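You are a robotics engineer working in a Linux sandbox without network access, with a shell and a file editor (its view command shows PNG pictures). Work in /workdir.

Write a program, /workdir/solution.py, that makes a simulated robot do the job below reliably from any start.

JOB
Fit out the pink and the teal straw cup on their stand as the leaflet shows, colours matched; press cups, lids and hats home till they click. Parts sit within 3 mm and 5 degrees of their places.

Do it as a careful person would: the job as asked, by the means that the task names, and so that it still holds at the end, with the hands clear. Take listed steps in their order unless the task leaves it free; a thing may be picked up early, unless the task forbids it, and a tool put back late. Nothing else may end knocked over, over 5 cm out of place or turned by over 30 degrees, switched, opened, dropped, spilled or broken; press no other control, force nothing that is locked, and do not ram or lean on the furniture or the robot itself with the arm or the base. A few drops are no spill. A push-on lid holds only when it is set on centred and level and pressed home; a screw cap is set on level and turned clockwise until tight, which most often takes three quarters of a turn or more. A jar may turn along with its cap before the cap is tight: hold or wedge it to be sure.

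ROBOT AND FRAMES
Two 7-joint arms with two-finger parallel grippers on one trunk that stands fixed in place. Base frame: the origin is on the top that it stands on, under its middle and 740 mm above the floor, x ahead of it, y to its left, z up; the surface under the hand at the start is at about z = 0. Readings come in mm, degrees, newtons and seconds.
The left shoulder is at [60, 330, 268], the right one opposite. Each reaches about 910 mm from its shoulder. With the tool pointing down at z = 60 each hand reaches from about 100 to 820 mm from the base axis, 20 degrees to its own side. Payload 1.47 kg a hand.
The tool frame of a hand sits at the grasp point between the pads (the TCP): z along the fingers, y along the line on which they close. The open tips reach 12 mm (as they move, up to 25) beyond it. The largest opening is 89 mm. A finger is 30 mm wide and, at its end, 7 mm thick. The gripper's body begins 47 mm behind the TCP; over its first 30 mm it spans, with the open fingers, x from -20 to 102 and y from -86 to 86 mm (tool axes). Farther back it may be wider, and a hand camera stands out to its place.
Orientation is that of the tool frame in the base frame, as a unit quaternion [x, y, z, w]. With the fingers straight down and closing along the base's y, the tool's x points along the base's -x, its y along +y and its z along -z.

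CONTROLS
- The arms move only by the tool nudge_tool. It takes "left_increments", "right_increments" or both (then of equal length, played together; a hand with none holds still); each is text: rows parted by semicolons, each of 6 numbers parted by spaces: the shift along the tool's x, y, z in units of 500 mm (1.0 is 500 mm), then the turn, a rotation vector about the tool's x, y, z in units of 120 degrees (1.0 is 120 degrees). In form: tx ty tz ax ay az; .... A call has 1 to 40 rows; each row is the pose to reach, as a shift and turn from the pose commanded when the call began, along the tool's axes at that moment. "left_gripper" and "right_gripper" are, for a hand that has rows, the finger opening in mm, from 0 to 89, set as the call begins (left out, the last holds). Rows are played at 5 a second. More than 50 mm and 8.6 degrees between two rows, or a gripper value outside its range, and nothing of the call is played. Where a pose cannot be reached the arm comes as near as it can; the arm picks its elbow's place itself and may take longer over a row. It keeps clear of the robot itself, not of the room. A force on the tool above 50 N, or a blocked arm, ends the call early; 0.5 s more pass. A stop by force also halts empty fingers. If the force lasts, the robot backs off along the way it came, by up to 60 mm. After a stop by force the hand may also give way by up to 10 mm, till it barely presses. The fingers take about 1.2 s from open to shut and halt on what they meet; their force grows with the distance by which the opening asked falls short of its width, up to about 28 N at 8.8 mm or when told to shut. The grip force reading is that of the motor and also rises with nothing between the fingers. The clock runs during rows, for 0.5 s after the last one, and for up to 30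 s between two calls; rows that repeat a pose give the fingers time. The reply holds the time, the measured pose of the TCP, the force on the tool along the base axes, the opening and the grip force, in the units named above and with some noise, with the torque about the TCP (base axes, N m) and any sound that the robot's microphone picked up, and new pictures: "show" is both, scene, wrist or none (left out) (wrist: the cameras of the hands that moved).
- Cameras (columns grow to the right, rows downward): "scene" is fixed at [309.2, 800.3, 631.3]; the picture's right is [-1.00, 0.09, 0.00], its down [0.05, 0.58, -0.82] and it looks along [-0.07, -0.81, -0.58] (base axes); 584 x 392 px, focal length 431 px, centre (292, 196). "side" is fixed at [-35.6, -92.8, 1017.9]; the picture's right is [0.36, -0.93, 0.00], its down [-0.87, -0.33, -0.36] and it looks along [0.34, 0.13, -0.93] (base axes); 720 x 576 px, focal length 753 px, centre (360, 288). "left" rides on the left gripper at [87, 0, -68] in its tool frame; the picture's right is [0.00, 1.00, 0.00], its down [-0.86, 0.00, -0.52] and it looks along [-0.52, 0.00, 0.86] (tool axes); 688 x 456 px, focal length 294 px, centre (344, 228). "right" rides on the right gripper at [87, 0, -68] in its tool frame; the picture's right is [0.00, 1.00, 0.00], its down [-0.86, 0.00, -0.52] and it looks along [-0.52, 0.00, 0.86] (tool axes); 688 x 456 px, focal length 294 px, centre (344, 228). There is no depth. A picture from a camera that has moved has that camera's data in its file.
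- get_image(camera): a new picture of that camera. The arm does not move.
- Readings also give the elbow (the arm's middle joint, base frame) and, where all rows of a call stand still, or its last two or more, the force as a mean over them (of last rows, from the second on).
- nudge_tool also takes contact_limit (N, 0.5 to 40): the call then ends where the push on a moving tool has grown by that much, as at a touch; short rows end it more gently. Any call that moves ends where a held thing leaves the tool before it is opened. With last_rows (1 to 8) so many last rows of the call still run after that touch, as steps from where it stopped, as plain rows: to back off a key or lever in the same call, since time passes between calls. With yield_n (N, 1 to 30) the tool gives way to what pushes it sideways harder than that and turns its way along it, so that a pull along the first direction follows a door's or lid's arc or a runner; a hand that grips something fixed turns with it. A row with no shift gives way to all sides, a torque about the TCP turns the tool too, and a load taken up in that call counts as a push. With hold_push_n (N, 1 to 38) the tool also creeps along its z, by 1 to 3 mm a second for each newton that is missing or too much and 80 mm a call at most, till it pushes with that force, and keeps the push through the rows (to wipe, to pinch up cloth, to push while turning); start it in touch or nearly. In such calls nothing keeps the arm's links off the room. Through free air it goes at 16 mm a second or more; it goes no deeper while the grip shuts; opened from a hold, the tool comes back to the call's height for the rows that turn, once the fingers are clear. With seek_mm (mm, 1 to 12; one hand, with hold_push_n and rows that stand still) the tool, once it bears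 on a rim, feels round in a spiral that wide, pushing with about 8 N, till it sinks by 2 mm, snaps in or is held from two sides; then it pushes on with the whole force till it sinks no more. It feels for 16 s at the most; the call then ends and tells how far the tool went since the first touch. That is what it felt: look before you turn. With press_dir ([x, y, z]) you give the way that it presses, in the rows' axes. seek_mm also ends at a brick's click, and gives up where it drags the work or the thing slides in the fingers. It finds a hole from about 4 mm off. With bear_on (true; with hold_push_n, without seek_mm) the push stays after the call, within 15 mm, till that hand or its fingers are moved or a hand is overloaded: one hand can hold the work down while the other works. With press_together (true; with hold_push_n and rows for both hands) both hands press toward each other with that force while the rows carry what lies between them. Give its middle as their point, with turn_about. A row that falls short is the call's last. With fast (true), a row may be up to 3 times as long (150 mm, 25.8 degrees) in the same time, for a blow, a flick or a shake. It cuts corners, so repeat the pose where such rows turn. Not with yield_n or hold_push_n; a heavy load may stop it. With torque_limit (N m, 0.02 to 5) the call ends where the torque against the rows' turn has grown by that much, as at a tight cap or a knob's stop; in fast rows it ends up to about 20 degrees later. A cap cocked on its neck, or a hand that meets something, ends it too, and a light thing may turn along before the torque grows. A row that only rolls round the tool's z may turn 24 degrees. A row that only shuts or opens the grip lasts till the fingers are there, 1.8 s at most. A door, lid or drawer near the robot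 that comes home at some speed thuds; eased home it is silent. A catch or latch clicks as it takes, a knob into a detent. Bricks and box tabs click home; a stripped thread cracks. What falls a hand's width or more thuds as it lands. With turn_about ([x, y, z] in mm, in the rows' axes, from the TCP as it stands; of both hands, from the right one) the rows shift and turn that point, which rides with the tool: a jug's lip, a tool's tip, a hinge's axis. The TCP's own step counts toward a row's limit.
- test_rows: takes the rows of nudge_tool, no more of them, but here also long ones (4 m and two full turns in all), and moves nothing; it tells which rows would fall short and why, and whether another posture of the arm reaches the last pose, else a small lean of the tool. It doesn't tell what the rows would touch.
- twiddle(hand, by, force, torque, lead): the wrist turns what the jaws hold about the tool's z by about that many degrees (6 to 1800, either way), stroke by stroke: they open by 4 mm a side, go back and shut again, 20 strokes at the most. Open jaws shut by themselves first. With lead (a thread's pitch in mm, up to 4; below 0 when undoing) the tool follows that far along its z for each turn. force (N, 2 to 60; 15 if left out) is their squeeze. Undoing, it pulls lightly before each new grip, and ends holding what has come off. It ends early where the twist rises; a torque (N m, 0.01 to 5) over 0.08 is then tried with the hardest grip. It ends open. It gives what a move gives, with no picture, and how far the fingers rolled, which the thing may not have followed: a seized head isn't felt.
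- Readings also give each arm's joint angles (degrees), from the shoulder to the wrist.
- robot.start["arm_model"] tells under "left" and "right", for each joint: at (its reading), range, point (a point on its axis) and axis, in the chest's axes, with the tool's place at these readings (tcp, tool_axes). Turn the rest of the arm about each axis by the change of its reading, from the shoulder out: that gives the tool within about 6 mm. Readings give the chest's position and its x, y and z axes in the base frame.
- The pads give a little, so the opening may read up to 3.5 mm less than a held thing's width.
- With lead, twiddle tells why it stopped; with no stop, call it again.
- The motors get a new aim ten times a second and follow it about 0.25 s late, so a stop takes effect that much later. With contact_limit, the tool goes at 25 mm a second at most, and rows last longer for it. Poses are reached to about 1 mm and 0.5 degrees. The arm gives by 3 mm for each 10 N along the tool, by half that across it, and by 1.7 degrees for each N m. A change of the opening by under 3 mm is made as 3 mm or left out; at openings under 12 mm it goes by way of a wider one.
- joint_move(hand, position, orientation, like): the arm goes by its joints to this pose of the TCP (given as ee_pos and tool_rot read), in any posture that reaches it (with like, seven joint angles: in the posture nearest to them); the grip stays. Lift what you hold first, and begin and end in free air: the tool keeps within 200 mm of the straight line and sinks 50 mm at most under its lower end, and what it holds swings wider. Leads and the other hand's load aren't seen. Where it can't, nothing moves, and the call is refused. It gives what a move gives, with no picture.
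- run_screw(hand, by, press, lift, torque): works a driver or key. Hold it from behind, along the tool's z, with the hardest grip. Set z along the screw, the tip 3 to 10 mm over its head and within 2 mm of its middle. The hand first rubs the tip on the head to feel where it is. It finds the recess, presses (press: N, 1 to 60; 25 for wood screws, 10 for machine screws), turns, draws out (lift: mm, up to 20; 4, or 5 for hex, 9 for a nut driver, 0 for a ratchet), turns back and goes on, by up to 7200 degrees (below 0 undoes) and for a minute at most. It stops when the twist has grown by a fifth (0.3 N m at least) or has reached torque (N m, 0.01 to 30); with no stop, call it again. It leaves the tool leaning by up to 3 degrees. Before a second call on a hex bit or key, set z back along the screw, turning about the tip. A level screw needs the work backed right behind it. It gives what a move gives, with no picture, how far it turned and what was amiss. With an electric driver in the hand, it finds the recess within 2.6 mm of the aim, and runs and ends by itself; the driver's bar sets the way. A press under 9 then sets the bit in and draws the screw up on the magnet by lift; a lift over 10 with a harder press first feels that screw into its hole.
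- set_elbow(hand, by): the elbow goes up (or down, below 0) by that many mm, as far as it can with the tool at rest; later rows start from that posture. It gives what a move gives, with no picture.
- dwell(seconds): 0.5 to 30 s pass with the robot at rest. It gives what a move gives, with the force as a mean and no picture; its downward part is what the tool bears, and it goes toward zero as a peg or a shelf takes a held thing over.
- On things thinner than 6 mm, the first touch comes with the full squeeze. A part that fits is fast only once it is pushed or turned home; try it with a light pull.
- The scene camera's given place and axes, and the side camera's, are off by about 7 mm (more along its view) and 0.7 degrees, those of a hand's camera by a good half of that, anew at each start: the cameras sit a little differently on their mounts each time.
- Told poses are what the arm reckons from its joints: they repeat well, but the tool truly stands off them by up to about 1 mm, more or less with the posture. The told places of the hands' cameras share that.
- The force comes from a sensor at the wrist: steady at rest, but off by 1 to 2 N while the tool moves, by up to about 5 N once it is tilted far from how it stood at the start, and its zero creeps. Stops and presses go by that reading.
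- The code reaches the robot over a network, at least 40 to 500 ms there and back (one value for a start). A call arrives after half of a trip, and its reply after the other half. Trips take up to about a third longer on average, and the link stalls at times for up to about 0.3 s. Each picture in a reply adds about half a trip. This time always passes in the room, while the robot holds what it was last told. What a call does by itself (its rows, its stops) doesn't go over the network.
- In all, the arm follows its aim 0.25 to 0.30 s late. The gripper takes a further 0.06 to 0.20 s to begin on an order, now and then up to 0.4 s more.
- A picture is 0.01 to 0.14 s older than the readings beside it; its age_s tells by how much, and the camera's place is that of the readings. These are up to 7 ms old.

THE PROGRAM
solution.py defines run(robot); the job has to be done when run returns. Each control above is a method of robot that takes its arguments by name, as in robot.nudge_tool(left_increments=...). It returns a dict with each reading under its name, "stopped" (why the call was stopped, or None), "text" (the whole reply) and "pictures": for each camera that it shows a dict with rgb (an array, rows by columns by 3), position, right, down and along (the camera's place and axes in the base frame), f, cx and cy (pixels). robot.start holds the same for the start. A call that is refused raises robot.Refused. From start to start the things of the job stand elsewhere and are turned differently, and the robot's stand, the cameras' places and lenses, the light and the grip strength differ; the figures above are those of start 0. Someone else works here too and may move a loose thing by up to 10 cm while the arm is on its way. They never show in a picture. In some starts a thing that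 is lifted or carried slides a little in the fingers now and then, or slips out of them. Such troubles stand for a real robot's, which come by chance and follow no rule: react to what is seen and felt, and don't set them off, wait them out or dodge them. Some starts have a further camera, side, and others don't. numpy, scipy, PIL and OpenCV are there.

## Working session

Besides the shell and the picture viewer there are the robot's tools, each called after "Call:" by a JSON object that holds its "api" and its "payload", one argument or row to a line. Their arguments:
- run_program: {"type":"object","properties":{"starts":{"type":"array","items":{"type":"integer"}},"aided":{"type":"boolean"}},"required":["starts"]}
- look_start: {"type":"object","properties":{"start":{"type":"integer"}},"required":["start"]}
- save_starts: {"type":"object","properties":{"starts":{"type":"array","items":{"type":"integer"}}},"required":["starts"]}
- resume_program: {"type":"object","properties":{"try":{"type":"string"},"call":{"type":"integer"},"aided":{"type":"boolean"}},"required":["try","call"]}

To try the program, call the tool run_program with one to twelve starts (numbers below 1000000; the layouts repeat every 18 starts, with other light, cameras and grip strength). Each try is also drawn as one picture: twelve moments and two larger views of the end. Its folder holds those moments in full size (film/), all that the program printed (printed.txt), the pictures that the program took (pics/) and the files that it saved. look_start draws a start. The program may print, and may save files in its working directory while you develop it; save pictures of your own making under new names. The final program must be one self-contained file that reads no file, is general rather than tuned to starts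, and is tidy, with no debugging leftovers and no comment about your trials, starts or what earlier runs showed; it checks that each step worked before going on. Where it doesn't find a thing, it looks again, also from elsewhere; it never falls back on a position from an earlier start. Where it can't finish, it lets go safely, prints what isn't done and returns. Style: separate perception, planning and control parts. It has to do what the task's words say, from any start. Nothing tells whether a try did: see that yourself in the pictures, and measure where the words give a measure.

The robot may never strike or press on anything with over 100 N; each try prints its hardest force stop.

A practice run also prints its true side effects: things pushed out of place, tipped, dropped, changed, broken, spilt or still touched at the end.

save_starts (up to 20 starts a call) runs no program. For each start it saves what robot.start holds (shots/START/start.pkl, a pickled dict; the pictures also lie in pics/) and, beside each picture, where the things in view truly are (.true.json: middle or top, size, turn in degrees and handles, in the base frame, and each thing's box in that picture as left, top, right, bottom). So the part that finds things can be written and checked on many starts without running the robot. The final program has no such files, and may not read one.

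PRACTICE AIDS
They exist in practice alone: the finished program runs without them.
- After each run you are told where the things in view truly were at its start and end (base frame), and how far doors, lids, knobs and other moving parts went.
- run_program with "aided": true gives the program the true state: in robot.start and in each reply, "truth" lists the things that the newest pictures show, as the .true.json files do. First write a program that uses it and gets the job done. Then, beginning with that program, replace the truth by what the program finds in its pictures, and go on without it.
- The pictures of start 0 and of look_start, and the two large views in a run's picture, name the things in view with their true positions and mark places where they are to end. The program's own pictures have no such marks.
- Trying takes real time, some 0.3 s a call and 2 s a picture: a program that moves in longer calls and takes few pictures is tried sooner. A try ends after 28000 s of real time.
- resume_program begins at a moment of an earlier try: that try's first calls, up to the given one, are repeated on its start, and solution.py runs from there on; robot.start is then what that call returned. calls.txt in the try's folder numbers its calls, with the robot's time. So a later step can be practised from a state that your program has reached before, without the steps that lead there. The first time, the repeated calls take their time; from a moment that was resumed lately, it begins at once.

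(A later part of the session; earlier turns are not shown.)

```bash
cd /workdir; cat > base.py <<'E'
import numpy as np, cv2, pickle
from scipy.spatial.transform import Rotation as Rot
def U(v): v=np.asarray(v,float); return v/np.linalg.norm(v)
def frame(z,x):
    z=U(z); x=np.asarray(x,float); x=U(x-z*(x@z)); return np.column_stack([x,np.cross(z,x),z])
class A:
    def __init__(s,robot,h):
        s.r=robot; s.h=h; s.upd(robot.start); s.p=s.mp.copy(); s.R=s.mR.copy()
    def upd(s,o):
        s.o=o; s.mp=np.array(o[s.h+'_ee_pos'],float); s.mR=Rot.from_quat(o[s.h+'_tool_rot']).as_matrix()
    def go(s,p,R=None,step=45,**k):
        p=np.asarray(p,float); R=s.R if R is None else R
        d=s.R.T@(p-s.p); w=Rot.from_matrix(s.R.T@R).as_rotvec(degrees=True)
        n=int(max(1,np.ceil(np.linalg.norm(d)/step),np.ceil(np.linalg.norm(w)/8)))
        rows=';'.join(' '.join(f'{v:.6f}' for v in list(d*i/n/500)+list(w*i/n/120)) for i in range(1,n+1))
        if 'grip' in k: k[s.h+'_gripper']=k.pop('grip')
        o=s.r.nudge_tool(**{s.h+'_increments':rows},**k); s.upd(o); s.p=p; s.R=R
        print('go',s.h,p,'->',s.mp,o['stopped'],o[s.h+'_joint angles'])
        return o
    def look(s,target,along,dist,up=None):
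        # camera optical axis = along
        a=U(along); 
        right=U(np.cross(a,[0,0,1])) if up is None else U(up)
        down=np.cross(a,right)
        C=np.column_stack([right,down,a]); Ct=np.column_stack([[0,1,0],[-.856,0,-.517],[-.517,0,.856]])
        R=C@Ct.T; R=Rot.from_matrix(R).as_matrix()
        cp=np.array(target)-a*dist
        return cp-R@np.array([87,0,-68.]),R
E
cat base.py > solution.py; cat >> solution.py <<'E'
def run(robot):
    R=A(robot,'right'); L=A(robot,'left')
    D=R.R.copy()
    o=R.go([330,-70,290],show='wrist'); print(o['text'])
    for y in (-80,30,130):
        if y==30: L.go([385,420,337])
        for x,z in ((400,230),(450,290)):
            o=R.go([x-15,y,z],D@Rot.from_euler('y',-15,degrees=True).as_matrix(),show='wrist')
E
```

```text
(no output)
```

Call:
{"api": "run_program", "payload": {
  "starts": [1],
  "aided": true
}}

```text
start 1: the program ran to its end; ended at 11 s after 8 calls; force stops 0; side effects: none; picture: runs/003_start1/film.png
truly, at the start (base frame, mm): white cup stand middle [328.0, 26.0, 13.0], turned 5.0 degrees; pink cup boot middle [243.0, -145.0, 21.0], turned -90.0 degrees; pink handle ring middle [413.0, -170.0, 40.0], turned -90.0 degrees; pink straw middle [418.0, -310.0, 91.0], turned -90.0 degrees; snowflake charm middle [238.0, -220.0, 21.0], turned -90.0 degrees; teal cup boot middle [219.0, 193.0, 19.0], turned 80.0 degrees; teal handle ring middle [409.0, 276.0, 40.0], turned -91.0 degrees; teal straw middle [416.0, 416.0, 91.0], turned -91.0 degrees; snowflake charm middle [235.0, 330.0, 21.0], turned -91.0 degrees; pink glitter cup middle [333.0, -295.0, 66.0], turned -90.0 degrees; pink cup lid middle [323.0, -190.0, 17.0], turned -90.0 degrees; pink straw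 hat middle [288.0, -75.0, 7.0], turned -135.0 degrees; teal glitter cup middle [331.0, 403.0, 66.0], turned -91.0 degrees; teal cup lid middle [320.0, 325.0, 17.0], turned 113.0 degrees; teal straw hat middle [263.0, 177.0, 7.0], turned 40.0 degrees; leaflet middle [600.0, 9.0, 133.0], turned -85.0 degrees
truly, at the end (base frame, mm): white cup stand middle [328.0, 26.0, 13.0], turned 5.0 degrees; pink cup boot middle [243.0, -145.0, 21.0], turned -90.0 degrees; pink handle ring middle [413.0, -170.0, 40.0], turned -90.0 degrees; pink straw middle [418.0, -310.0, 91.0], turned -90.0 degrees; snowflake charm middle [238.0, -220.0, 21.0], turned -90.0 degrees; teal cup boot middle [219.0, 193.0, 19.0], turned 80.0 degrees; teal handle ring middle [409.0, 276.0, 40.0], turned -91.0 degrees; teal straw middle [416.0, 416.0, 91.0], turned -91.0 degrees; snowflake charm middle [235.0, 330.0, 21.0], turned -91.0 degrees; pink glitter cup middle [333.0, -295.0, 66.0], turned -90.0 degrees; pink cup lid middle [323.0, -190.0, 17.0], turned -90.0 degrees; pink straw hat middle [288.0, -75.0, 7.0], turned -135.0 degrees; teal glitter cup middle [331.0, 403.0, 66.0], turned -91.0 degrees; teal cup lid middle [320.0, 325.0, 17.0], turned 113.0 degrees; teal straw hat middle [263.0, 177.0, 7.0], turned 40.0 degrees; leaflet middle [600.0, 9.0, 133.0], turned -85.0 degrees
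go right [330. -70. 290.] -> [329.2 -70.  290.3] None [43.3, -20.2, 0.7, 126.8, 0.0, 73.4, -136.2]
time: 1.4
left_ee_pos: [448.5, 207.8, 277.1]
left_tool_rot: [0.0, 1.0, 0.0, 0.0]
left_contact_force: [0.1, 0.0, 0.2]
left_ft_torque: [0.0, 0.02, 0.0]
left_gripper_width: 88.7
left_grasp_force: 0.2
left_joint angles: [78.8, -24.1, -52.5, 122.2, -19.8, 74.0, -145.4]
left_elbow: [83.0, 427.0, 547.9]
right_ee_pos: [329.2, -70.0, 290.3]
right_tool_rot: [-0.002, 1.0, -0.002, 0.001]
right_contact_force: [0.3, -0.2, -0.1]
right_ft_torque: [0.02, 0.04, -0.01]
right_gripper_width: 88.7
right_grasp_force: 0.1
right_joint angles: [43.3, -20.2, 0.7, 126.8, 0.0, 73.4, -136.2]
right_elbow: [22.0, -365.1, 561.1]
right joints allow a turn about the tool's z of: [360.0, -40.0]
chest position: [0.1, -0.0, 267.9]
chest axes: [[1.0, 0.0, 0.0], [0.0, 1.0, 0.0], [0.0, 0.0, 1.0]]
head pan, tilt: [10.1, 58.7]
go right [385. -80. 230.] -> [385.5 -80.2 230.8] None [39.5, -19.2, 2.3, 139.3, -12.1, 49.5, -131.3]
go right [435. -80. 290.] -> [434.8 -80.3 290.2] None [38.3, -14.5, -0.5, 125.5, -11.1, 57.7, -137.4]
go left [385. 420. 337.] -> [384.4 420.1 336.9] None [57.5, -50.1, -46.1, 122.5, -33.6, 95.8, -160.1]
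go right [385.  30. 230.] -> [385.   30.1 230.7] None [43.3, -3.4, 9.1, 123.3, -14.7, 51.8, -119.4]
go right [435.  30. 290.] -> [434.9  29.3 290.3] None [40.9, 0.1, 7.2, 109.9, -12.8, 60.7, -126.7]
go right [385. 130. 230.] -> [384.9 129.9 230.5] None [47.7, 12.5, 12.8, 103.8, -18.8, 57.9, -110.8]
go right [435. 130. 290.] -> [434.7 129.3 289.9] None [45.0, 15.9, 12.0, 89.8, -17.1, 67.1, -118.1]
```

```bash
cd /workdir; ls -R runs | head -60; cat runs/003_start1/calls.txt
```

```text
runs:
002_start4
003_start1

runs/002_start4:
pics

runs/002_start4/pics:
000_left.json
000_left.png
000_right.json
000_right.png
000_scene.json
000_scene.png
000_side.json
000_side.png

runs/003_start1:
calls.txt
film
film.png
pics
printed.txt
solution.py

runs/003_start1/film:
00_0s.png
01_0s.png
02_6s.png
03_6s.png
04_6s.png
05_6s.png
06_11s.png
07_11s.png
08_11s.png
09_11s.png
10_11s.png
11_11s.png

runs/003_start1/pics:
000_left.json
000_left.png
000_right.json
000_right.png
000_scene.json
000_scene.png
000_side.json
000_side.png
001_right.json
001_right.png
002_right.json
002_right.png
003_right.json
003_right.png
006_right.json
006_right.png
007_right.json
007_right.png
008_right.json
008_right.png
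1 1.4 s nudge_tool
2 2.5 s nudge_tool
3 3.8 s nudge_tool
4 5.8 s nudge_tool
5 7.1 s nudge_tool
6 8.2 s nudge_tool
7 9.6 s nudge_tool
8 10.9 s nudge_tool
```

View /workdir/runs/003_start1/film.png

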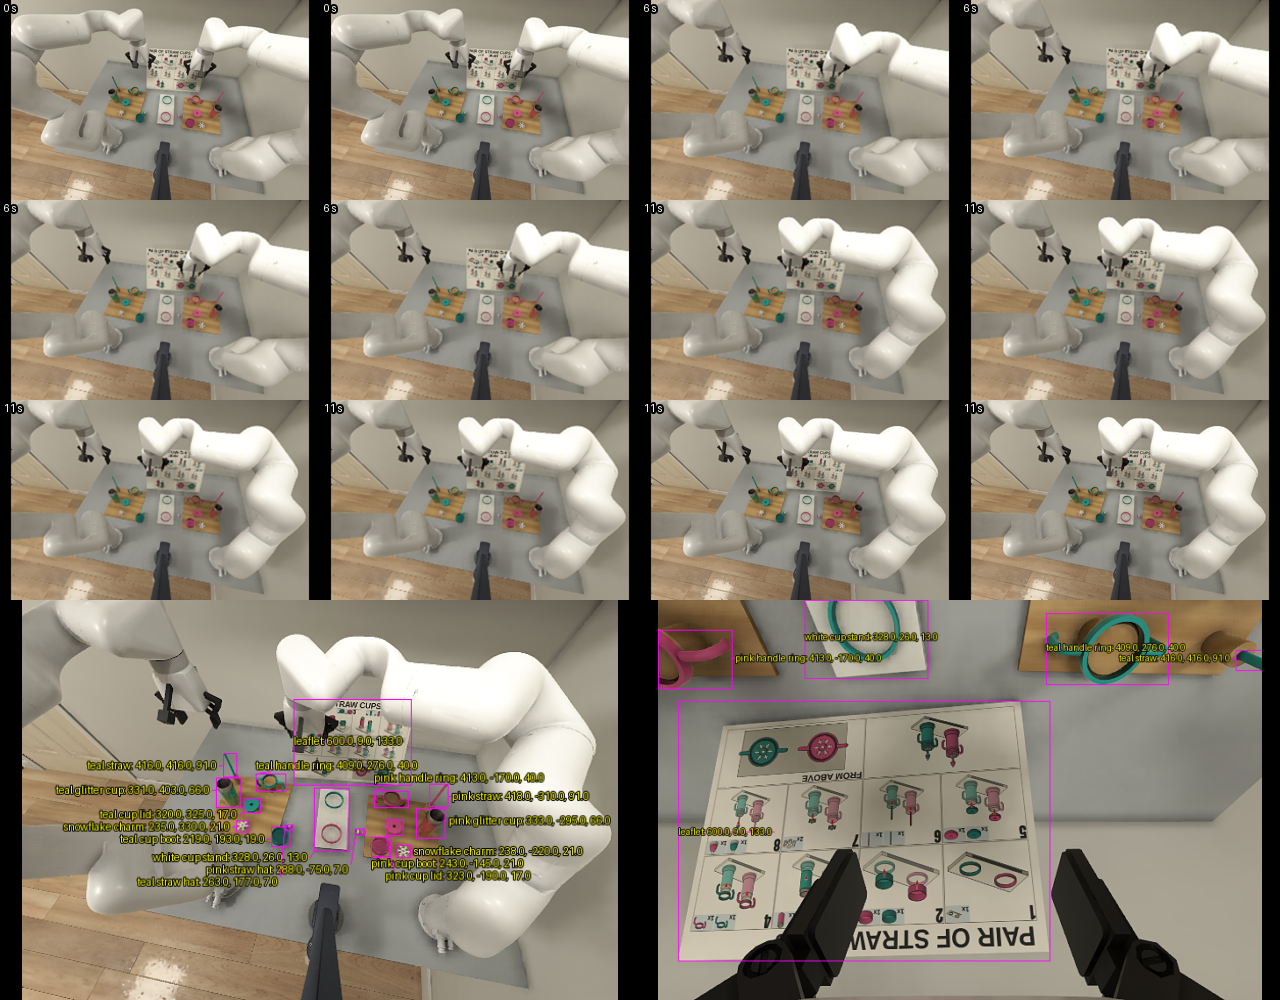

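```bash
cd /workdir; cat base.py > solution.py; cat >> solution.py <<'E'
def run(robot):
    R=A(robot,'right'); L=A(robot,'left')
    L.go([385,420,337])
    yaw=np.radians(5); ex=np.array([np.cos(yaw),np.sin(yaw),0]); ey=np.array([-np.sin(yaw),np.cos(yaw),0]); ez=np.array([0,0,1.])
    up=0.47*ex+0.883*ez; n=0.883*ex-0.47*ez
    b=np.array([600,9,0])-ex*92
    for s,ys in ((225,(-150,-50,50,150)),(140,(150,50,-50,-150)),(75,(-100,100))):
        for y in ys:
            a=n if s>100 else U(n-0.45*ez)
            p,Q=R.look(b+up*s+ey*y,a,150 if s>100 else 175,up=ey)
            R.go(p,Q,show='wrist')
E
```

```text
(no output)
```

Call:
{"api": "run_program", "payload": {
  "starts": [1]
}}

```text
start 1: the program ran to its end; ended at 19 s after 11 calls; force stops 0; side effects: none; picture: runs/004_start1/film.png
truly, at the start (base frame, mm): white cup stand middle [328.0, 26.0, 13.0], turned 5.0 degrees; pink cup boot middle [243.0, -145.0, 21.0], turned -90.0 degrees; pink handle ring middle [413.0, -170.0, 40.0], turned -90.0 degrees; pink straw middle [418.0, -310.0, 91.0], turned -90.0 degrees; snowflake charm middle [238.0, -220.0, 21.0], turned -90.0 degrees; teal cup boot middle [219.0, 193.0, 19.0], turned 80.0 degrees; teal handle ring middle [409.0, 276.0, 40.0], turned -91.0 degrees; teal straw middle [416.0, 416.0, 91.0], turned -91.0 degrees; snowflake charm middle [235.0, 330.0, 21.0], turned -91.0 degrees; pink glitter cup middle [333.0, -295.0, 66.0], turned -90.0 degrees; pink cup lid middle [323.0, -190.0, 17.0], turned -90.0 degrees; pink straw hat middle [288.0, -75.0, 7.0], turned -135.0 degrees; teal glitter cup middle [331.0, 403.0, 66.0], turned -91.0 degrees; teal cup lid middle [320.0, 325.0, 17.0], turned 113.0 degrees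; teal straw hat middle [263.0, 177.0, 7.0], turned 40.0 degrees; leaflet middle [600.0, 9.0, 133.0], turned -85.0 degrees
truly, at the end (base frame, mm): white cup stand middle [328.0, 26.0, 13.0], turned 5.0 degrees; pink cup boot middle [243.0, -145.0, 21.0], turned -90.0 degrees; pink handle ring middle [413.0, -170.0, 40.0], turned -90.0 degrees; pink straw middle [418.0, -310.0, 91.0], turned -90.0 degrees; snowflake charm middle [238.0, -220.0, 21.0], turned -90.0 degrees; teal cup boot middle [219.0, 193.0, 19.0], turned 80.0 degrees; teal handle ring middle [409.0, 276.0, 40.0], turned -91.0 degrees; teal straw middle [416.0, 416.0, 91.0], turned -91.0 degrees; snowflake charm middle [235.0, 330.0, 21.0], turned -91.0 degrees; pink glitter cup middle [333.0, -295.0, 66.0], turned -90.0 degrees; pink cup lid middle [323.0, -190.0, 17.0], turned -90.0 degrees; pink straw hat middle [288.0, -75.0, 7.0], turned -135.0 degrees; teal glitter cup middle [331.0, 403.0, 66.0], turned -91.0 degrees; teal cup lid middle [320.0, 325.0, 17.0], turned 113.0 degrees; teal straw hat middle [263.0, 177.0, 7.0], turned 40.0 degrees; leaflet middle [600.0, 9.0, 133.0], turned -85.0 degrees
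go left [385. 420. 337.] -> [385.2 419.3 337.1] None [57.6, -49.6, -46.1, 122.4, -33.5, 95.7, -160.1]
go right [ 604.00599731 -141.22249628  255.3766141 ] -> [ 604.1 -142.   255.6] None [32.3, 1.7, -12.0, 122.1, -15.7, 27.3, -152.4]
go right [595.29042304 -41.60302647 255.3766141 ] -> [595.8 -42.1 255.8] None [37.9, 8.5, -7.2, 112.7, -22.1, 32.7, -138.0]
go right [586.57484876  58.01644334 255.3766141 ] -> [587.3  57.1 255.4] None [43.6, 18.3, -3.8, 98.8, -25.2, 39.9, -128.4]
go right [577.85927449 157.63591315 255.3766141 ] -> [579.2 156.5 256.6] None [51.3, 31.5, -4.2, 78.5, -24.2, 49.1, -124.2]
go right [538.0612963  154.15404122 180.3216141 ] -> [538.3 154.1 180.6] None [54.7, 29.9, -5.6, 92.9, -30.7, 38.9, -113.6]
go right [546.77687057  54.53457141 180.3216141 ] -> [546.2  54.8 179.9] None [48.3, 17.8, -7.1, 111.6, -33.6, 29.4, -116.7]
go right [555.49244485 -45.08489839 180.3216141 ] -> [555.9 -45.1 181. ] None [40.4, 8.6, -9.2, 125.0, -33.7, 21.8, -124.6]
go right [ 564.20801912 -144.7043682   180.3216141 ] -> [ 564.  -144.8  180.8] None [31.9, 2.0, -12.2, 134.7, -28.3, 15.0, -139.6]
go right [530.89978807 -97.42746895 145.26057673] -> [531.  -97.  145.8] None [33.3, 9.0, -5.8, 124.2, -6.9, 35.2, -152.0]
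go right [513.46863952 101.81147067 145.26057673] -> [514.  100.7 145.7] None [48.5, 27.6, -3.2, 96.7, -9.6, 46.3, -133.0]
```

```bash
cd /workdir; ls runs/004_start1/pics; python3 -c "
import cv2,numpy as np
d='runs/004_start1/pics/'
import glob
fs=sorted(glob.glob(d+'0*_right.png'))[1:]
ims=[cv2.rotate(cv2.imread(f),cv2.ROTATE_180) for f in fs]
def c(i): return cv2.resize(ims[i][60:400,130:560],None,fx=2,fy=2,interpolation=cv2.INTER_CUBIC)
cv2.imwrite('v/a.png',np.vstack([np.hstack([c(3),c(2)]),np.hstack([c(1),c(0)])]))
cv2.imwrite('v/b.png',np.vstack([np.hstack([c(4),c(5)]),np.hstack([c(6),c(7)])]))
cv2.imwrite('v/c.png',np.hstack([c(9),c(8)]))
"
```

```text
000_left.json
000_left.png
000_right.json
000_right.png
000_scene.json
000_scene.png
000_side.json
000_side.png
002_right.json
002_right.png
003_right.json
003_right.png
005_right.json
005_right.png
006_right.json
006_right.png
007_right.json
007_right.png
009_right.json
009_right.png
010_right.json
010_right.png
011_right.json
011_right.png
012_right.json
012_right.png
014_right.json
014_right.png
```

View /workdir/v/a.png

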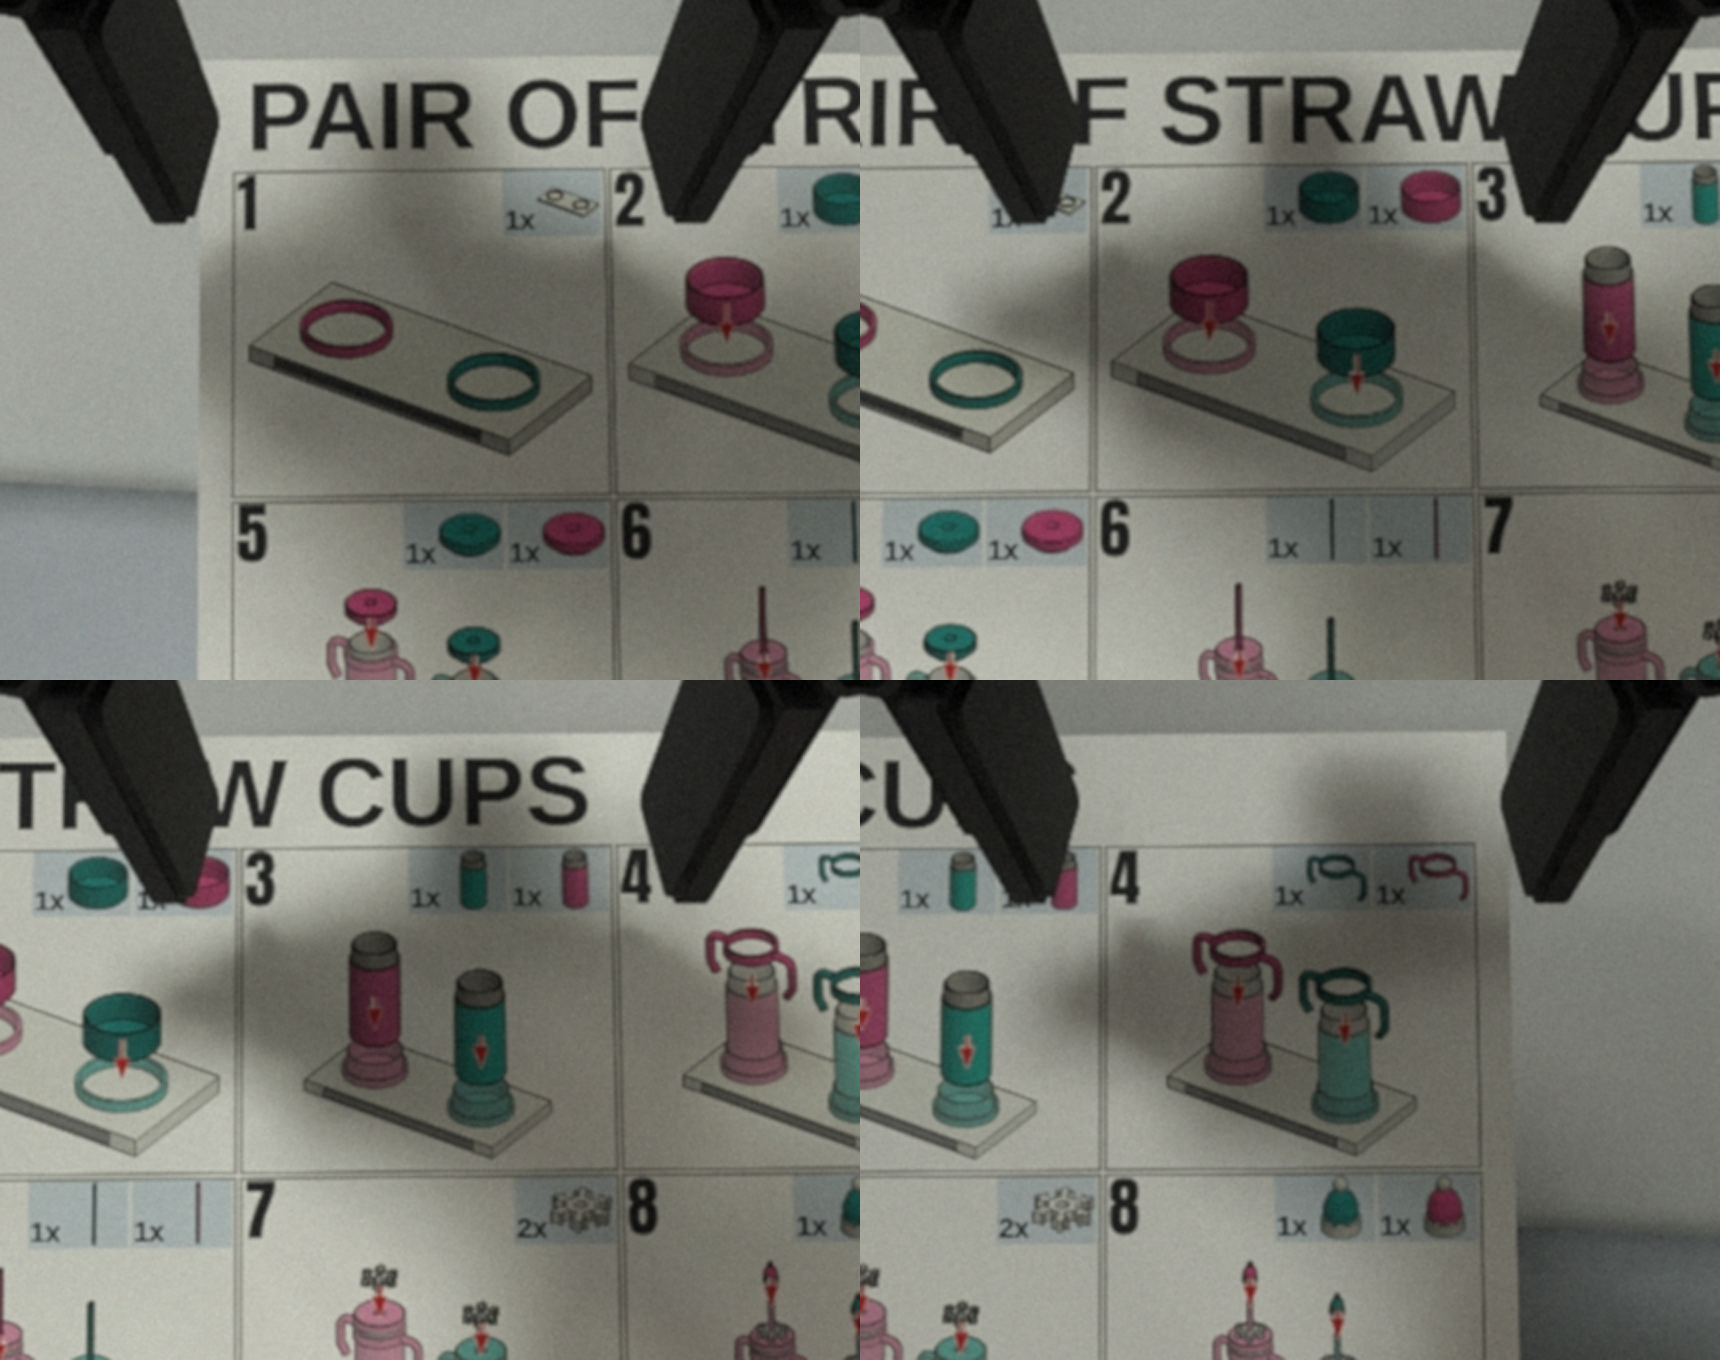

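View /workdir/v/b.png

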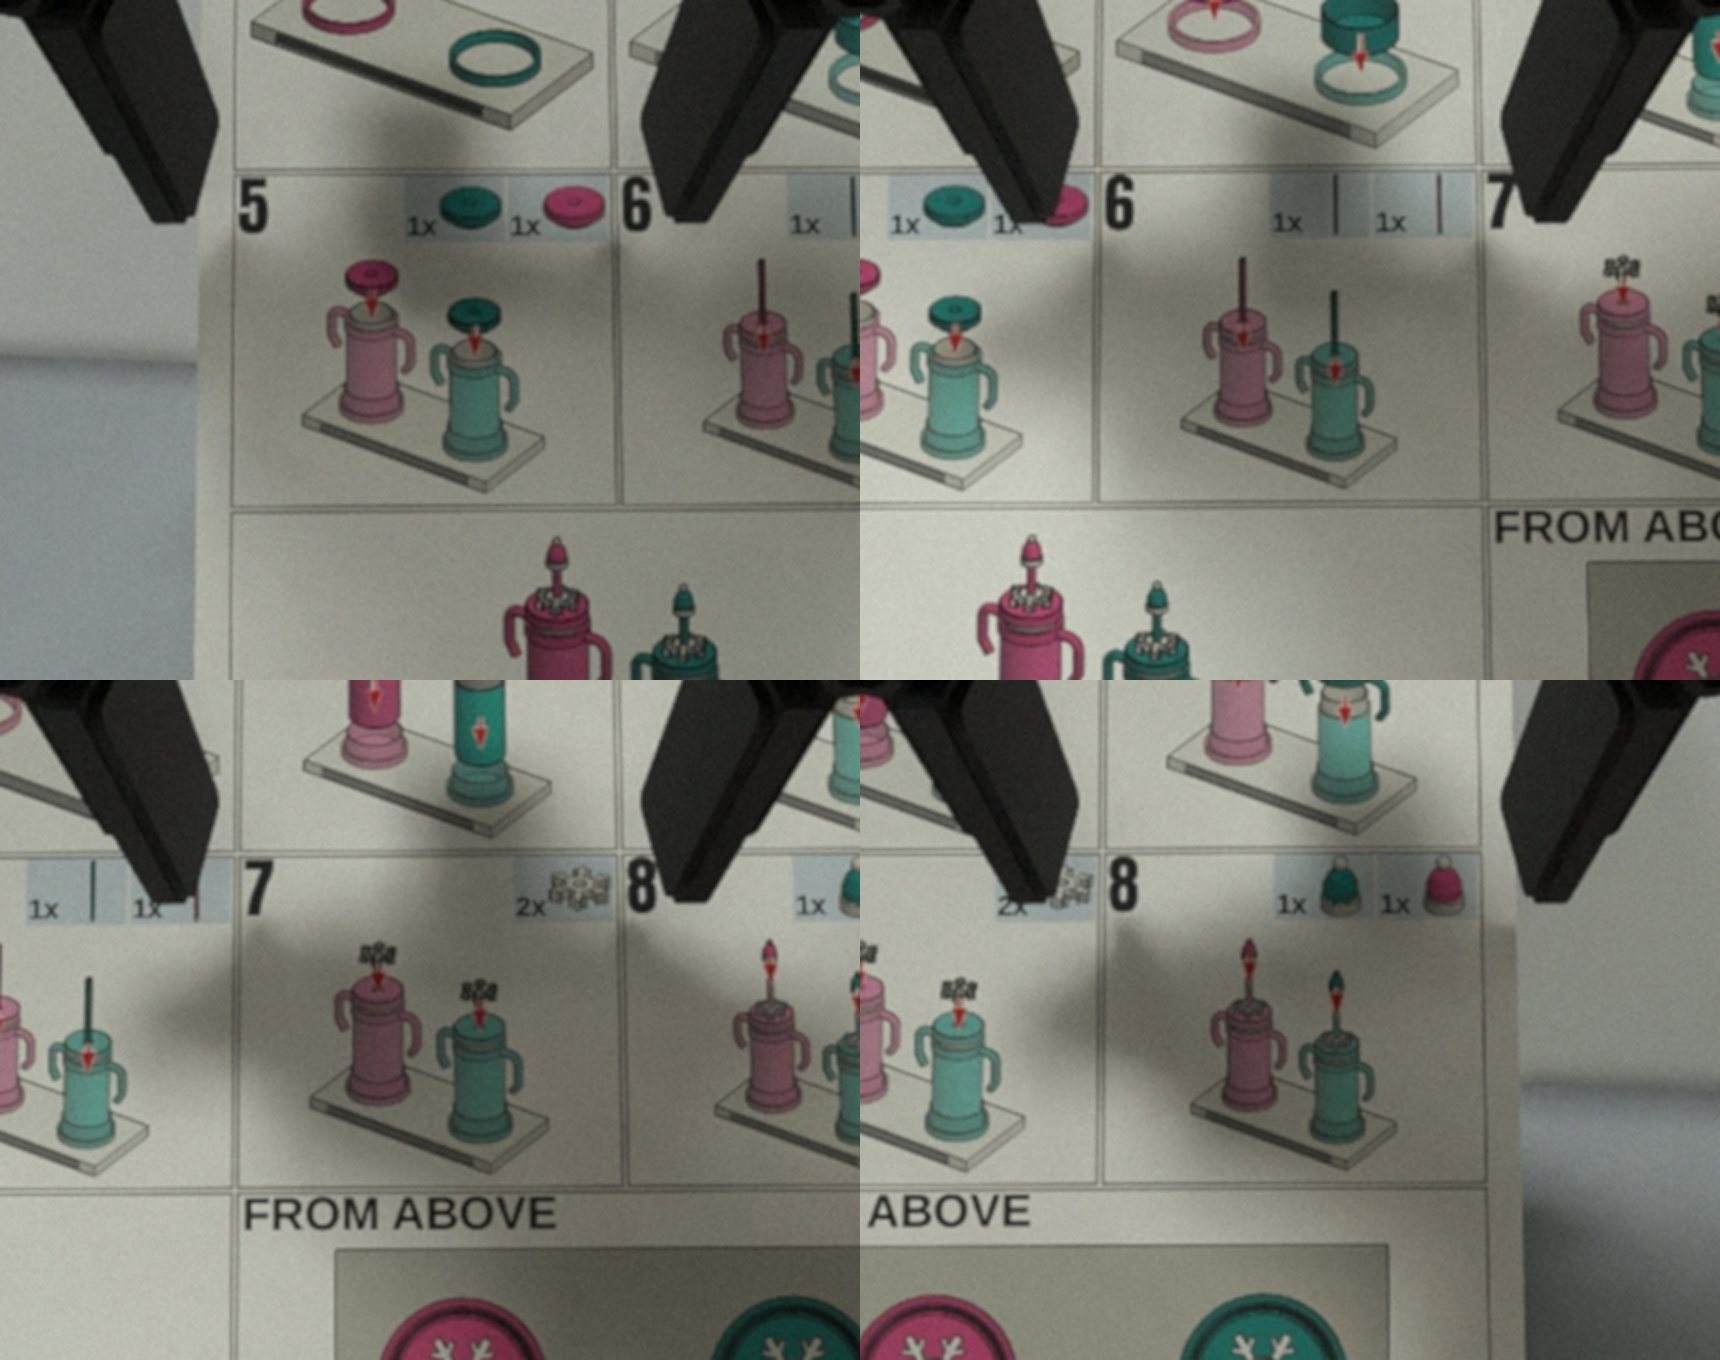

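View /workdir/v/c.png

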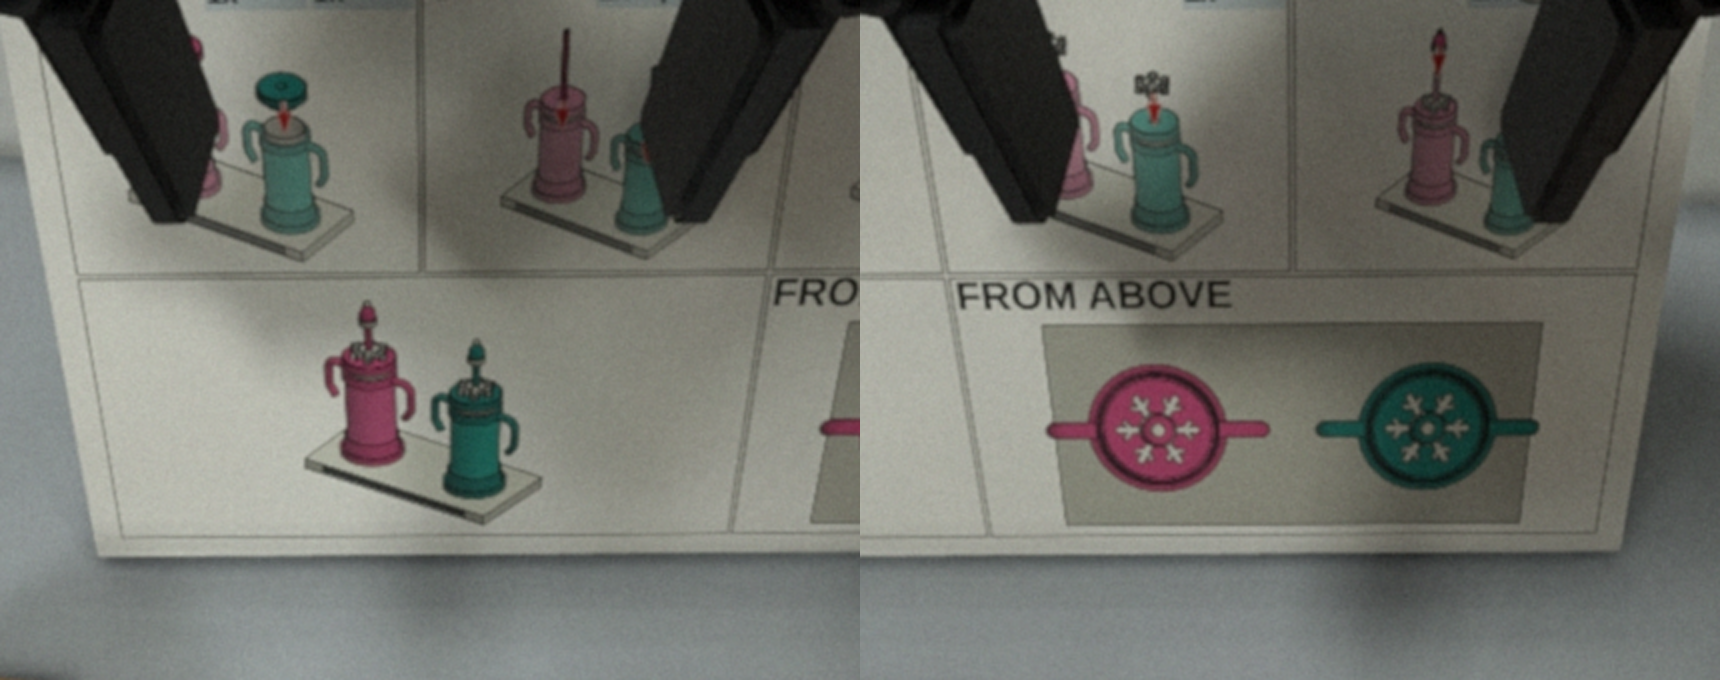

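```bash
cd /workdir; cat base.py > solution.py; cat >> solution.py <<'E'
def run(robot):
    R=A(robot,'right'); L=A(robot,'left')
    L.go([385,420,337])
    D=R.R.copy()
    def view(t,el,az,dist):
        a=np.array([np.cos(np.radians(el))*np.cos(np.radians(az)),np.cos(np.radians(el))*np.sin(np.radians(az)),-np.sin(np.radians(el))])
        right=np.array([-np.sin(np.radians(az)),np.cos(np.radians(az)),0])
        p,Q=R.look(t,a,dist,up=right)
        return p,Q
    def visit(t,el,az,dist):
        p,Q=view(t,el,az,dist)
        R.go([R.p[0],R.p[1],max(R.p[2],230)]); R.go([p[0],p[1],max(p[2],230)],Q); o=R.go(p,Q,show='wrist'); print('PIC',t,el,az)
    for t,el,az,d in [([243,-145,21],88,0,170),([238,-220,21],88,0,140),([323,-190,17],88,0,160),([413,-170,60],88,0,160),([333,-295,120],88,0,160),([288,-75,7],88,0,140),([268,21,20],88,0,160),
        ([243,-145,21],50,-60,160),([238,-220,21],40,-20,150),([323,-190,17],45,-20,160),([413,-170,50],35,0,160),([333,-295,80],35,-30,190),([418,-310,170],50,-30,150),([288,-75,7],50,-45,140),([268,21,20],45,0,160)]:
        visit(t,el,az,d)
E
python3 - <<'E'
import sys; sys.path.insert(0,'/workdir')
from base import *
a=A.__new__(A)
for t,el,az,dist in [([243,-145,21],88,0,170),([238,-220,21],88,0,140),([323,-190,17],88,0,160),([413,-170,60],88,0,160),([333,-295,120],88,0,160),([288,-75,7],88,0,140),([268,21,20],88,0,160),
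        ([243,-145,21],50,-60,160),([238,-220,21],40,-20,150),([323,-190,17],45,-20,160),([413,-170,50],35,0,160),([333,-295,80],35,-30,190),([418,-310,170],50,-30,150),([288,-75,7],50,-45,140),([268,21,20],45,0,160)]:
    v=np.array([np.cos(np.radians(el))*np.cos(np.radians(az)),np.cos(np.radians(el))*np.sin(np.radians(az)),-np.sin(np.radians(el))])
    right=np.array([-np.sin(np.radians(az)),np.cos(np.radians(az)),0])
    p,Q=a.look(t,v,dist,up=right); print(t,p.round(),Q[:,2].round(2),(p+Q@[0,44,12]).round(),(p+Q@[0,-44,12]).round())
E
```

```text
[243, -145, 21] [ 280. -145.   89.] [-0.49  0.   -0.87] [ 274. -101.   79.] [ 274. -189.   79.]
[238, -220, 21] [ 276. -220.   59.] [-0.49  0.   -0.87] [ 270. -176.   49.] [ 270. -264.   49.]
[323, -190, 17] [ 360. -190.   75.] [-0.49  0.   -0.87] [ 354. -146.   65.] [ 354. -234.   65.]
[413, -170, 60] [ 450. -170.  118.] [-0.49  0.   -0.87] [ 444. -126.  108.] [ 444. -214.  108.]
[333, -295, 120] [ 370. -295.  178.] [-0.49  0.   -0.87] [ 364. -251.  168.] [ 364. -339.  168.]
[288, -75, 7] [326. -75.  45.] [-0.49  0.   -0.87] [320. -31.  35.] [ 320. -119.   35.]
[268, 21, 20] [305.  21.  78.] [-0.49  0.   -0.87] [299.  65.  68.] [299. -23.  68.]
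[243, -145, 21] [ 240. -139.   90.] [ 0.08 -0.13 -0.99] [ 279. -119.   78.] [ 203. -163.   78.]
[238, -220, 21] [ 228. -216.   81.] [ 0.3  -0.11 -0.95] [ 247. -176.   70.] [ 217. -259.   70.]
[323, -190, 17] [ 311. -186.   85.] [ 0.23 -0.08 -0.97] [ 329. -145.   73.] [ 299. -228.   73.]
[413, -170, 50] [ 389. -170.  115.] [ 0.4   0.   -0.91] [ 394. -126.  104.] [ 394. -214.  104.]
[333, -295, 80] [ 291. -271.  162.] [ 0.35 -0.2  -0.91] [ 317. -235.  151.] [ 273. -311.  151.]
[418, -310, 170] [ 418. -310.  231.] [ 0.13 -0.08 -0.99] [ 442. -273.  219.] [ 398. -349.  219.]
[288, -75, 7] [293. -80.  60.] [ 0.11 -0.11 -0.99] [325. -50.  49.] [ 263. -112.   49.]
[268, 21, 20] [256.  21.  88.] [ 0.24  0.   -0.97] [259.  65.  76.] [259. -23.  76.]
```

View /workdir/runs/002_start4/pics/000_side.png

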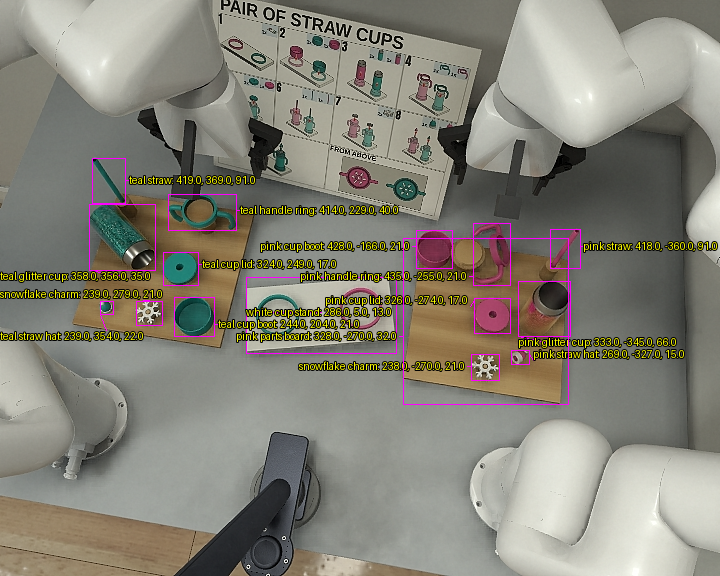

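```bash
cd /workdir; sed -i 's/(\[238,-220,21\],88,0,140)/([238,-220,21],88,0,180)/; s/(\[238,-220,21\],40,-20,150)/([238,-220,21],40,-60,165)/; s/(\[323,-190,17\],88,0,160)/([323,-190,17],88,0,190)/; s/(\[323,-190,17\],45,-20,160)/([323,-190,17],45,0,185)/' solution.py
```

```text
(no output)
```

Call:
{"api": "run_program", "payload": {
  "starts": [1],
  "aided": true
}}

```text
start 1: the program ran to its end; ended at 70 s after 46 calls; force stops 1, the hardest at 50 N; side effects: sc stand is still touched; picture: runs/005_start1/film.png
truly, at the start (base frame, mm): white cup stand middle [328.0, 26.0, 13.0], turned 5.0 degrees; pink cup boot middle [243.0, -145.0, 21.0], turned -90.0 degrees; pink handle ring middle [413.0, -170.0, 40.0], turned -90.0 degrees; pink straw middle [418.0, -310.0, 91.0], turned -90.0 degrees; snowflake charm middle [238.0, -220.0, 21.0], turned -90.0 degrees; teal cup boot middle [219.0, 193.0, 19.0], turned 80.0 degrees; teal handle ring middle [409.0, 276.0, 40.0], turned -91.0 degrees; teal straw middle [416.0, 416.0, 91.0], turned -91.0 degrees; snowflake charm middle [235.0, 330.0, 21.0], turned -91.0 degrees; pink glitter cup middle [333.0, -295.0, 66.0], turned -90.0 degrees; pink cup lid middle [323.0, -190.0, 17.0], turned -90.0 degrees; pink straw hat middle [288.0, -75.0, 7.0], turned -135.0 degrees; teal glitter cup middle [331.0, 403.0, 66.0], turned -91.0 degrees; teal cup lid middle [320.0, 325.0, 17.0], turned 113.0 degrees; teal straw hat middle [263.0, 177.0, 7.0], turned 40.0 degrees; leaflet middle [600.0, 9.0, 133.0], turned -85.0 degrees
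truly, at the end (base frame, mm): white cup stand middle [328.0, 26.0, 13.0], turned 5.0 degrees; pink cup boot middle [243.0, -145.0, 21.0], turned -90.0 degrees; pink handle ring middle [413.0, -170.0, 40.0], turned -90.0 degrees; pink straw middle [418.0, -310.0, 91.0], turned -90.0 degrees; snowflake charm middle [238.0, -220.0, 21.0], turned -90.0 degrees; teal cup boot middle [219.0, 193.0, 19.0], turned 80.0 degrees; teal handle ring middle [409.0, 276.0, 40.0], turned -91.0 degrees; teal straw middle [416.0, 416.0, 91.0], turned -91.0 degrees; snowflake charm middle [235.0, 330.0, 21.0], turned -91.0 degrees; pink glitter cup middle [333.0, -295.0, 66.0], turned -90.0 degrees; pink cup lid middle [323.0, -190.0, 17.0], turned -90.0 degrees; pink straw hat middle [288.0, -75.0, 7.0], turned -135.0 degrees; teal glitter cup middle [331.0, 403.0, 66.0], turned -91.0 degrees; teal cup lid middle [320.0, 325.0, 17.0], turned 113.0 degrees; teal straw hat middle [263.0, 177.0, 7.0], turned 40.0 degrees; leaflet middle [600.0, 9.0, 133.0], turned -85.0 degrees
ured one [35.7, -49.4, 15.7, 157.3, -4.4, 73.6, -83.4]
go right [ 292.94882358 -190.          102.65170183] -> [ 240.6 -189.1   91.5] None [33.9, -35.6, 19.9, 172.2, -6.1, 46.0, -76.1]
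PIC [323, -190, 17] 45 0
go right [ 292.94882358 -190.          230.        ] -> [ 239.5 -183.6  218.8] None [35.8, -49.7, 15.4, 157.5, -4.5, 73.4, -83.4]
go right [ 389.01090765 -170.          230.        ] -> [ 316.2 -243.6  222.5] None [26.3, -44.8, 11.2, 157.8, -19.9, 66.1, -88.3]
go right [ 389.01090765 -170.          114.79271709] -> [ 318.4 -248.3  107.8] None [20.8, -31.0, 14.5, 169.2, -28.4, 42.4, -75.7]
PIC [413, -170, 50] 35 0
go right [ 389.01090765 -170.          230.        ] -> [ 316.3 -243.9  222.1] None [25.9, -45.1, 11.5, 158.1, -19.6, 65.7, -88.4]
go right [ 290.94264221 -270.71817316  230.        ] -> [ 176.7 -233.5  220.2] None [30.8, -58.9, 27.8, 158.6, 0.8, 91.6, -57.8]
go right [ 290.94264221 -270.71817316  162.00001018] -> [ 177.4 -237.8  152.1] None [32.6, -55.6, 31.3, 168.2, 4.6, 80.1, -54.0]
PIC [333, -295, 80] 35 -30
go right [ 290.94264221 -270.71817316  230.        ] -> [ 176.6 -234.3  220.4] None [30.6, -58.9, 27.2, 158.6, 0.9, 91.7, -57.8]
go right [ 418.02232736 -310.01289071  231.13334834] -> [ 188.6 -261.9  222.2] stopped in row 3 (right hand): the arm was blocked; the commanded pose is now the measured one [29.5, -63.4, 20.0, 161.4, -2.8, 91.9, -62.8]
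go right [ 418.02232736 -310.01289071  231.13334834] -> [ 188.6 -262.   222.2] None [29.6, -63.4, 20.0, 161.4, -2.8, 91.9, -62.8]
PIC [418, -310, 170] 50 -30
go right [ 418.02232736 -310.01289071  231.13334834] -> [ 188.6 -262.   222.2] None [29.6, -63.4, 20.0, 161.4, -2.8, 91.9, -62.8]
go right [292.56342499 -79.56342499 230.        ] -> [284.8 -23.5 164. ] None [13.8, 4.3, 48.2, 123.4, -15.7, 74.8, -15.5]
go right [292.56342499 -79.56342499  60.47290391] -> [291.9 -60.9  19.4] stopped in row 4 (right hand): the force on the tool passed its limit at 50 N (the readings are from after the stop); the commanded pose is now the measured one [15.4, 21.4, 40.9, 133.6, -33.5, 56.1, -2.8]
PIC [288, -75, 7] 50 -45
go right [292.56342499 -79.56342499 230.        ] -> [286.3 -17.6 182.8] None [14.1, 4.5, 48.3, 119.9, -15.3, 78.6, -16.0]
go right [255.62649311  21.         230.        ] -> [339.7  73.  160. ] None [25.4, 30.0, 48.2, 98.5, -39.0, 86.8, -45.9]
go right [255.62649311  21.          87.9740323 ] -> [349.7  44.   35.5] None [23.7, 37.2, 43.1, 110.5, -49.6, 70.2, -36.5]
PIC [268, 21, 20] 45 0
```

```bash
cd /workdir; cut -c1-260 runs/005_start1/printed.txt | head -40
```

```text
go left [385. 420. 337.] -> [384.6 420.  337.2] None [57.6, -49.9, -46.0, 122.5, -33.6, 95.8, -160.0]
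go right [ 447.6 -117.4  271.8] -> [ 447.6 -117.4  271.7] None [38.0, -6.7, -8.7, 117.0, -1.2, 69.7, -150.4]
go right [ 279.95977353 -145.          230.        ] -> [ 279.4 -145.3  230.4] None [38.6, -14.8, -9.3, 131.5, 12.0, 88.6, -153.0]
go right [ 279.95977353 -145.           89.14567981] -> [ 279.7 -145.9   88.7] None [38.6, -0.7, -9.0, 142.8, 15.6, 64.7, -160.6]
PIC [243, -145, 21] 88 0
go right [ 279.95977353 -145.          230.        ] -> [ 279.8 -145.5  229.8] None [37.5, -14.7, -8.3, 131.6, 12.1, 88.5, -153.3]
go right [ 274.61077856 -220.          230.        ] -> [ 274.4 -220.2  229.7] None [32.8, -22.0, -13.3, 137.3, 5.7, 91.3, -159.6]
go right [ 274.61077856 -220.           99.13958808] -> [ 273.5 -220.    99.1] None [33.4, -8.9, -14.5, 149.2, 7.9, 67.5, -165.2]
PIC [238, -220, 21] 88 0
go right [ 274.61077856 -220.          230.        ] -> [ 274.3 -220.3  229.7] None [34.7, -22.5, -14.8, 137.5, 5.0, 91.1, -158.7]
go right [ 359.26178359 -190.          230.        ] -> [ 359.1 -190.2  230. ] None [35.5, -3.9, -16.7, 120.2, 8.1, 91.3, -162.7]
go right [ 359.26178359 -190.          105.13349635] -> [ 359.2 -189.7  105.4] None [34.4, 6.6, -15.7, 130.4, 11.3, 71.6, -167.9]
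PIC [323, -190, 17] 88 0
go right [ 359.26178359 -190.          230.        ] -> [ 358.4 -190.3  230.1] None [33.6, -4.3, -14.8, 120.6, 8.1, 91.0, -162.7]
go right [ 450.30876849 -170.          230.        ] -> [ 450.1 -169.9  230.1] None [30.8, 14.4, -15.3, 98.3, 11.1, 96.2, -166.6]
go right [ 450.30876849 -170.          118.15177154] -> [ 450.2 -170.3  118.5] None [32.5, 21.4, -16.6, 107.9, 13.7, 80.4, -170.4]
PIC [413, -170, 60] 88 0
go right [ 450.30876849 -170.          230.        ] -> [ 449.9 -170.9  229.5] None [31.3, 14.2, -15.9, 98.8, 11.1, 95.8, -166.7]
go right [ 370.30876849 -295.          230.        ] -> [ 369.7 -295.2  229.8] None [25.4, -6.2, -20.2, 122.1, 1.0, 92.5, -174.2]
go right [ 370.30876849 -295.          178.15177154] -> [ 369.7 -295.3  177.7] None [25.1, -2.6, -20.2, 127.4, 1.7, 84.1, -175.5]
PIC [333, -295, 120] 88 0
go right [ 370.30876849 -295.          230.        ] -> [ 369.3 -295.1  230.1] None [25.0, -6.2, -19.6, 122.1, 0.9, 92.6, -174.1]
go right [326.00675843 -75.         230.        ] -> [326.  -76.1 230.8] None [37.3, -0.2, -3.9, 116.6, 15.6, 88.5, -150.4]
go right [326.00675843 -75.          45.163955  ] -> [325.9 -74.4  45.5] None [41.7, 17.3, -6.9, 127.9, 20.9, 61.2, -159.7]
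PIC [288, -75, 7] 88 0
go right [326.00675843 -75.         230.        ] -> [325.1 -75.8 230.7] None [39.9, -0.4, -6.3, 116.8, 15.5, 88.3, -150.3]
go right [305.30876849  21.         230.        ] -> [305.4  21.3 230.1] None [44.5, 8.2, -0.5, 107.1, 19.8, 86.7, -141.0]
go right [305.30876849  21.          78.15177154] -> [306.1  21.6  79.2] None [47.3, 20.1, -2.3, 117.2, 23.0, 66.1, -148.9]
PIC [268, 21, 20] 88 0
go right [305.30876849  21.         230.        ] -> [304.6  20.3 230.3] None [45.3, 7.7, -1.3, 107.5, 19.9, 86.5, -141.0]
go right [ 239.79895266 -139.45562337  230.        ] -> [ 240.  -139.5  230.1] None [40.0, -41.4, 11.3, 150.9, -1.1, 72.3, -71.0]
go right [ 239.79895266 -139.45562337   89.79379277] -> [ 239.9 -139.1   90.6] None [38.7, -25.9, 15.1, 165.8, -2.6, 42.8, -65.8]
PIC [243, -145, 21] 50 -60
go right [ 239.79895266 -139.45562337  230.        ] -> [ 239.  -139.6  229.8] None [40.6, -41.3, 10.9, 151.0, -1.3, 72.5, -70.7]
go right [ 226.95951428 -200.87731779  230.        ] -> [ 228.5 -185.8  228.9] stopped in row 2 (right hand): the arm was blocked (forearm on something outside); the commanded pose is now the measured one [40.1, -48.5, 13.1, 155.0, -6.3, 78.5, -70.3]
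go right [ 226.95951428 -200.87731779   90.85088645] -> [ 225.7 -182.3   89.1] None [39.1, -33.3, 18.1, 170.8, -7.4, 48.8, -61.4]
PIC [238, -220, 21] 40 -60
go right [ 226.95951428 -200.87731779  230.        ] -> [ 227.7 -185.   218.9] stopped in row 4 (right hand): the arm was blocked (forearm on something outside); the commanded pose is now the measured one [37.6, -48.7, 15.8, 156.5, -4.5, 76.7, -71.9]
go right [ 292.94882358 -190.          230.        ] -> [ 239.5 -183.4  219.3] stopped in row 3 (right hand): the arm was blocked (forearm on something outside); the commanded pose is now the measured one [35.7, -49.4, 15.7, 157.3, -4.4, 73.6, -83.4]
go right [ 292.94882358 -190.          102.65170183] -> [ 240.6 -189.1   91.5] None [33.9, -35.6, 19.9, 172.2, -6.1, 46.0, -76.1]
```

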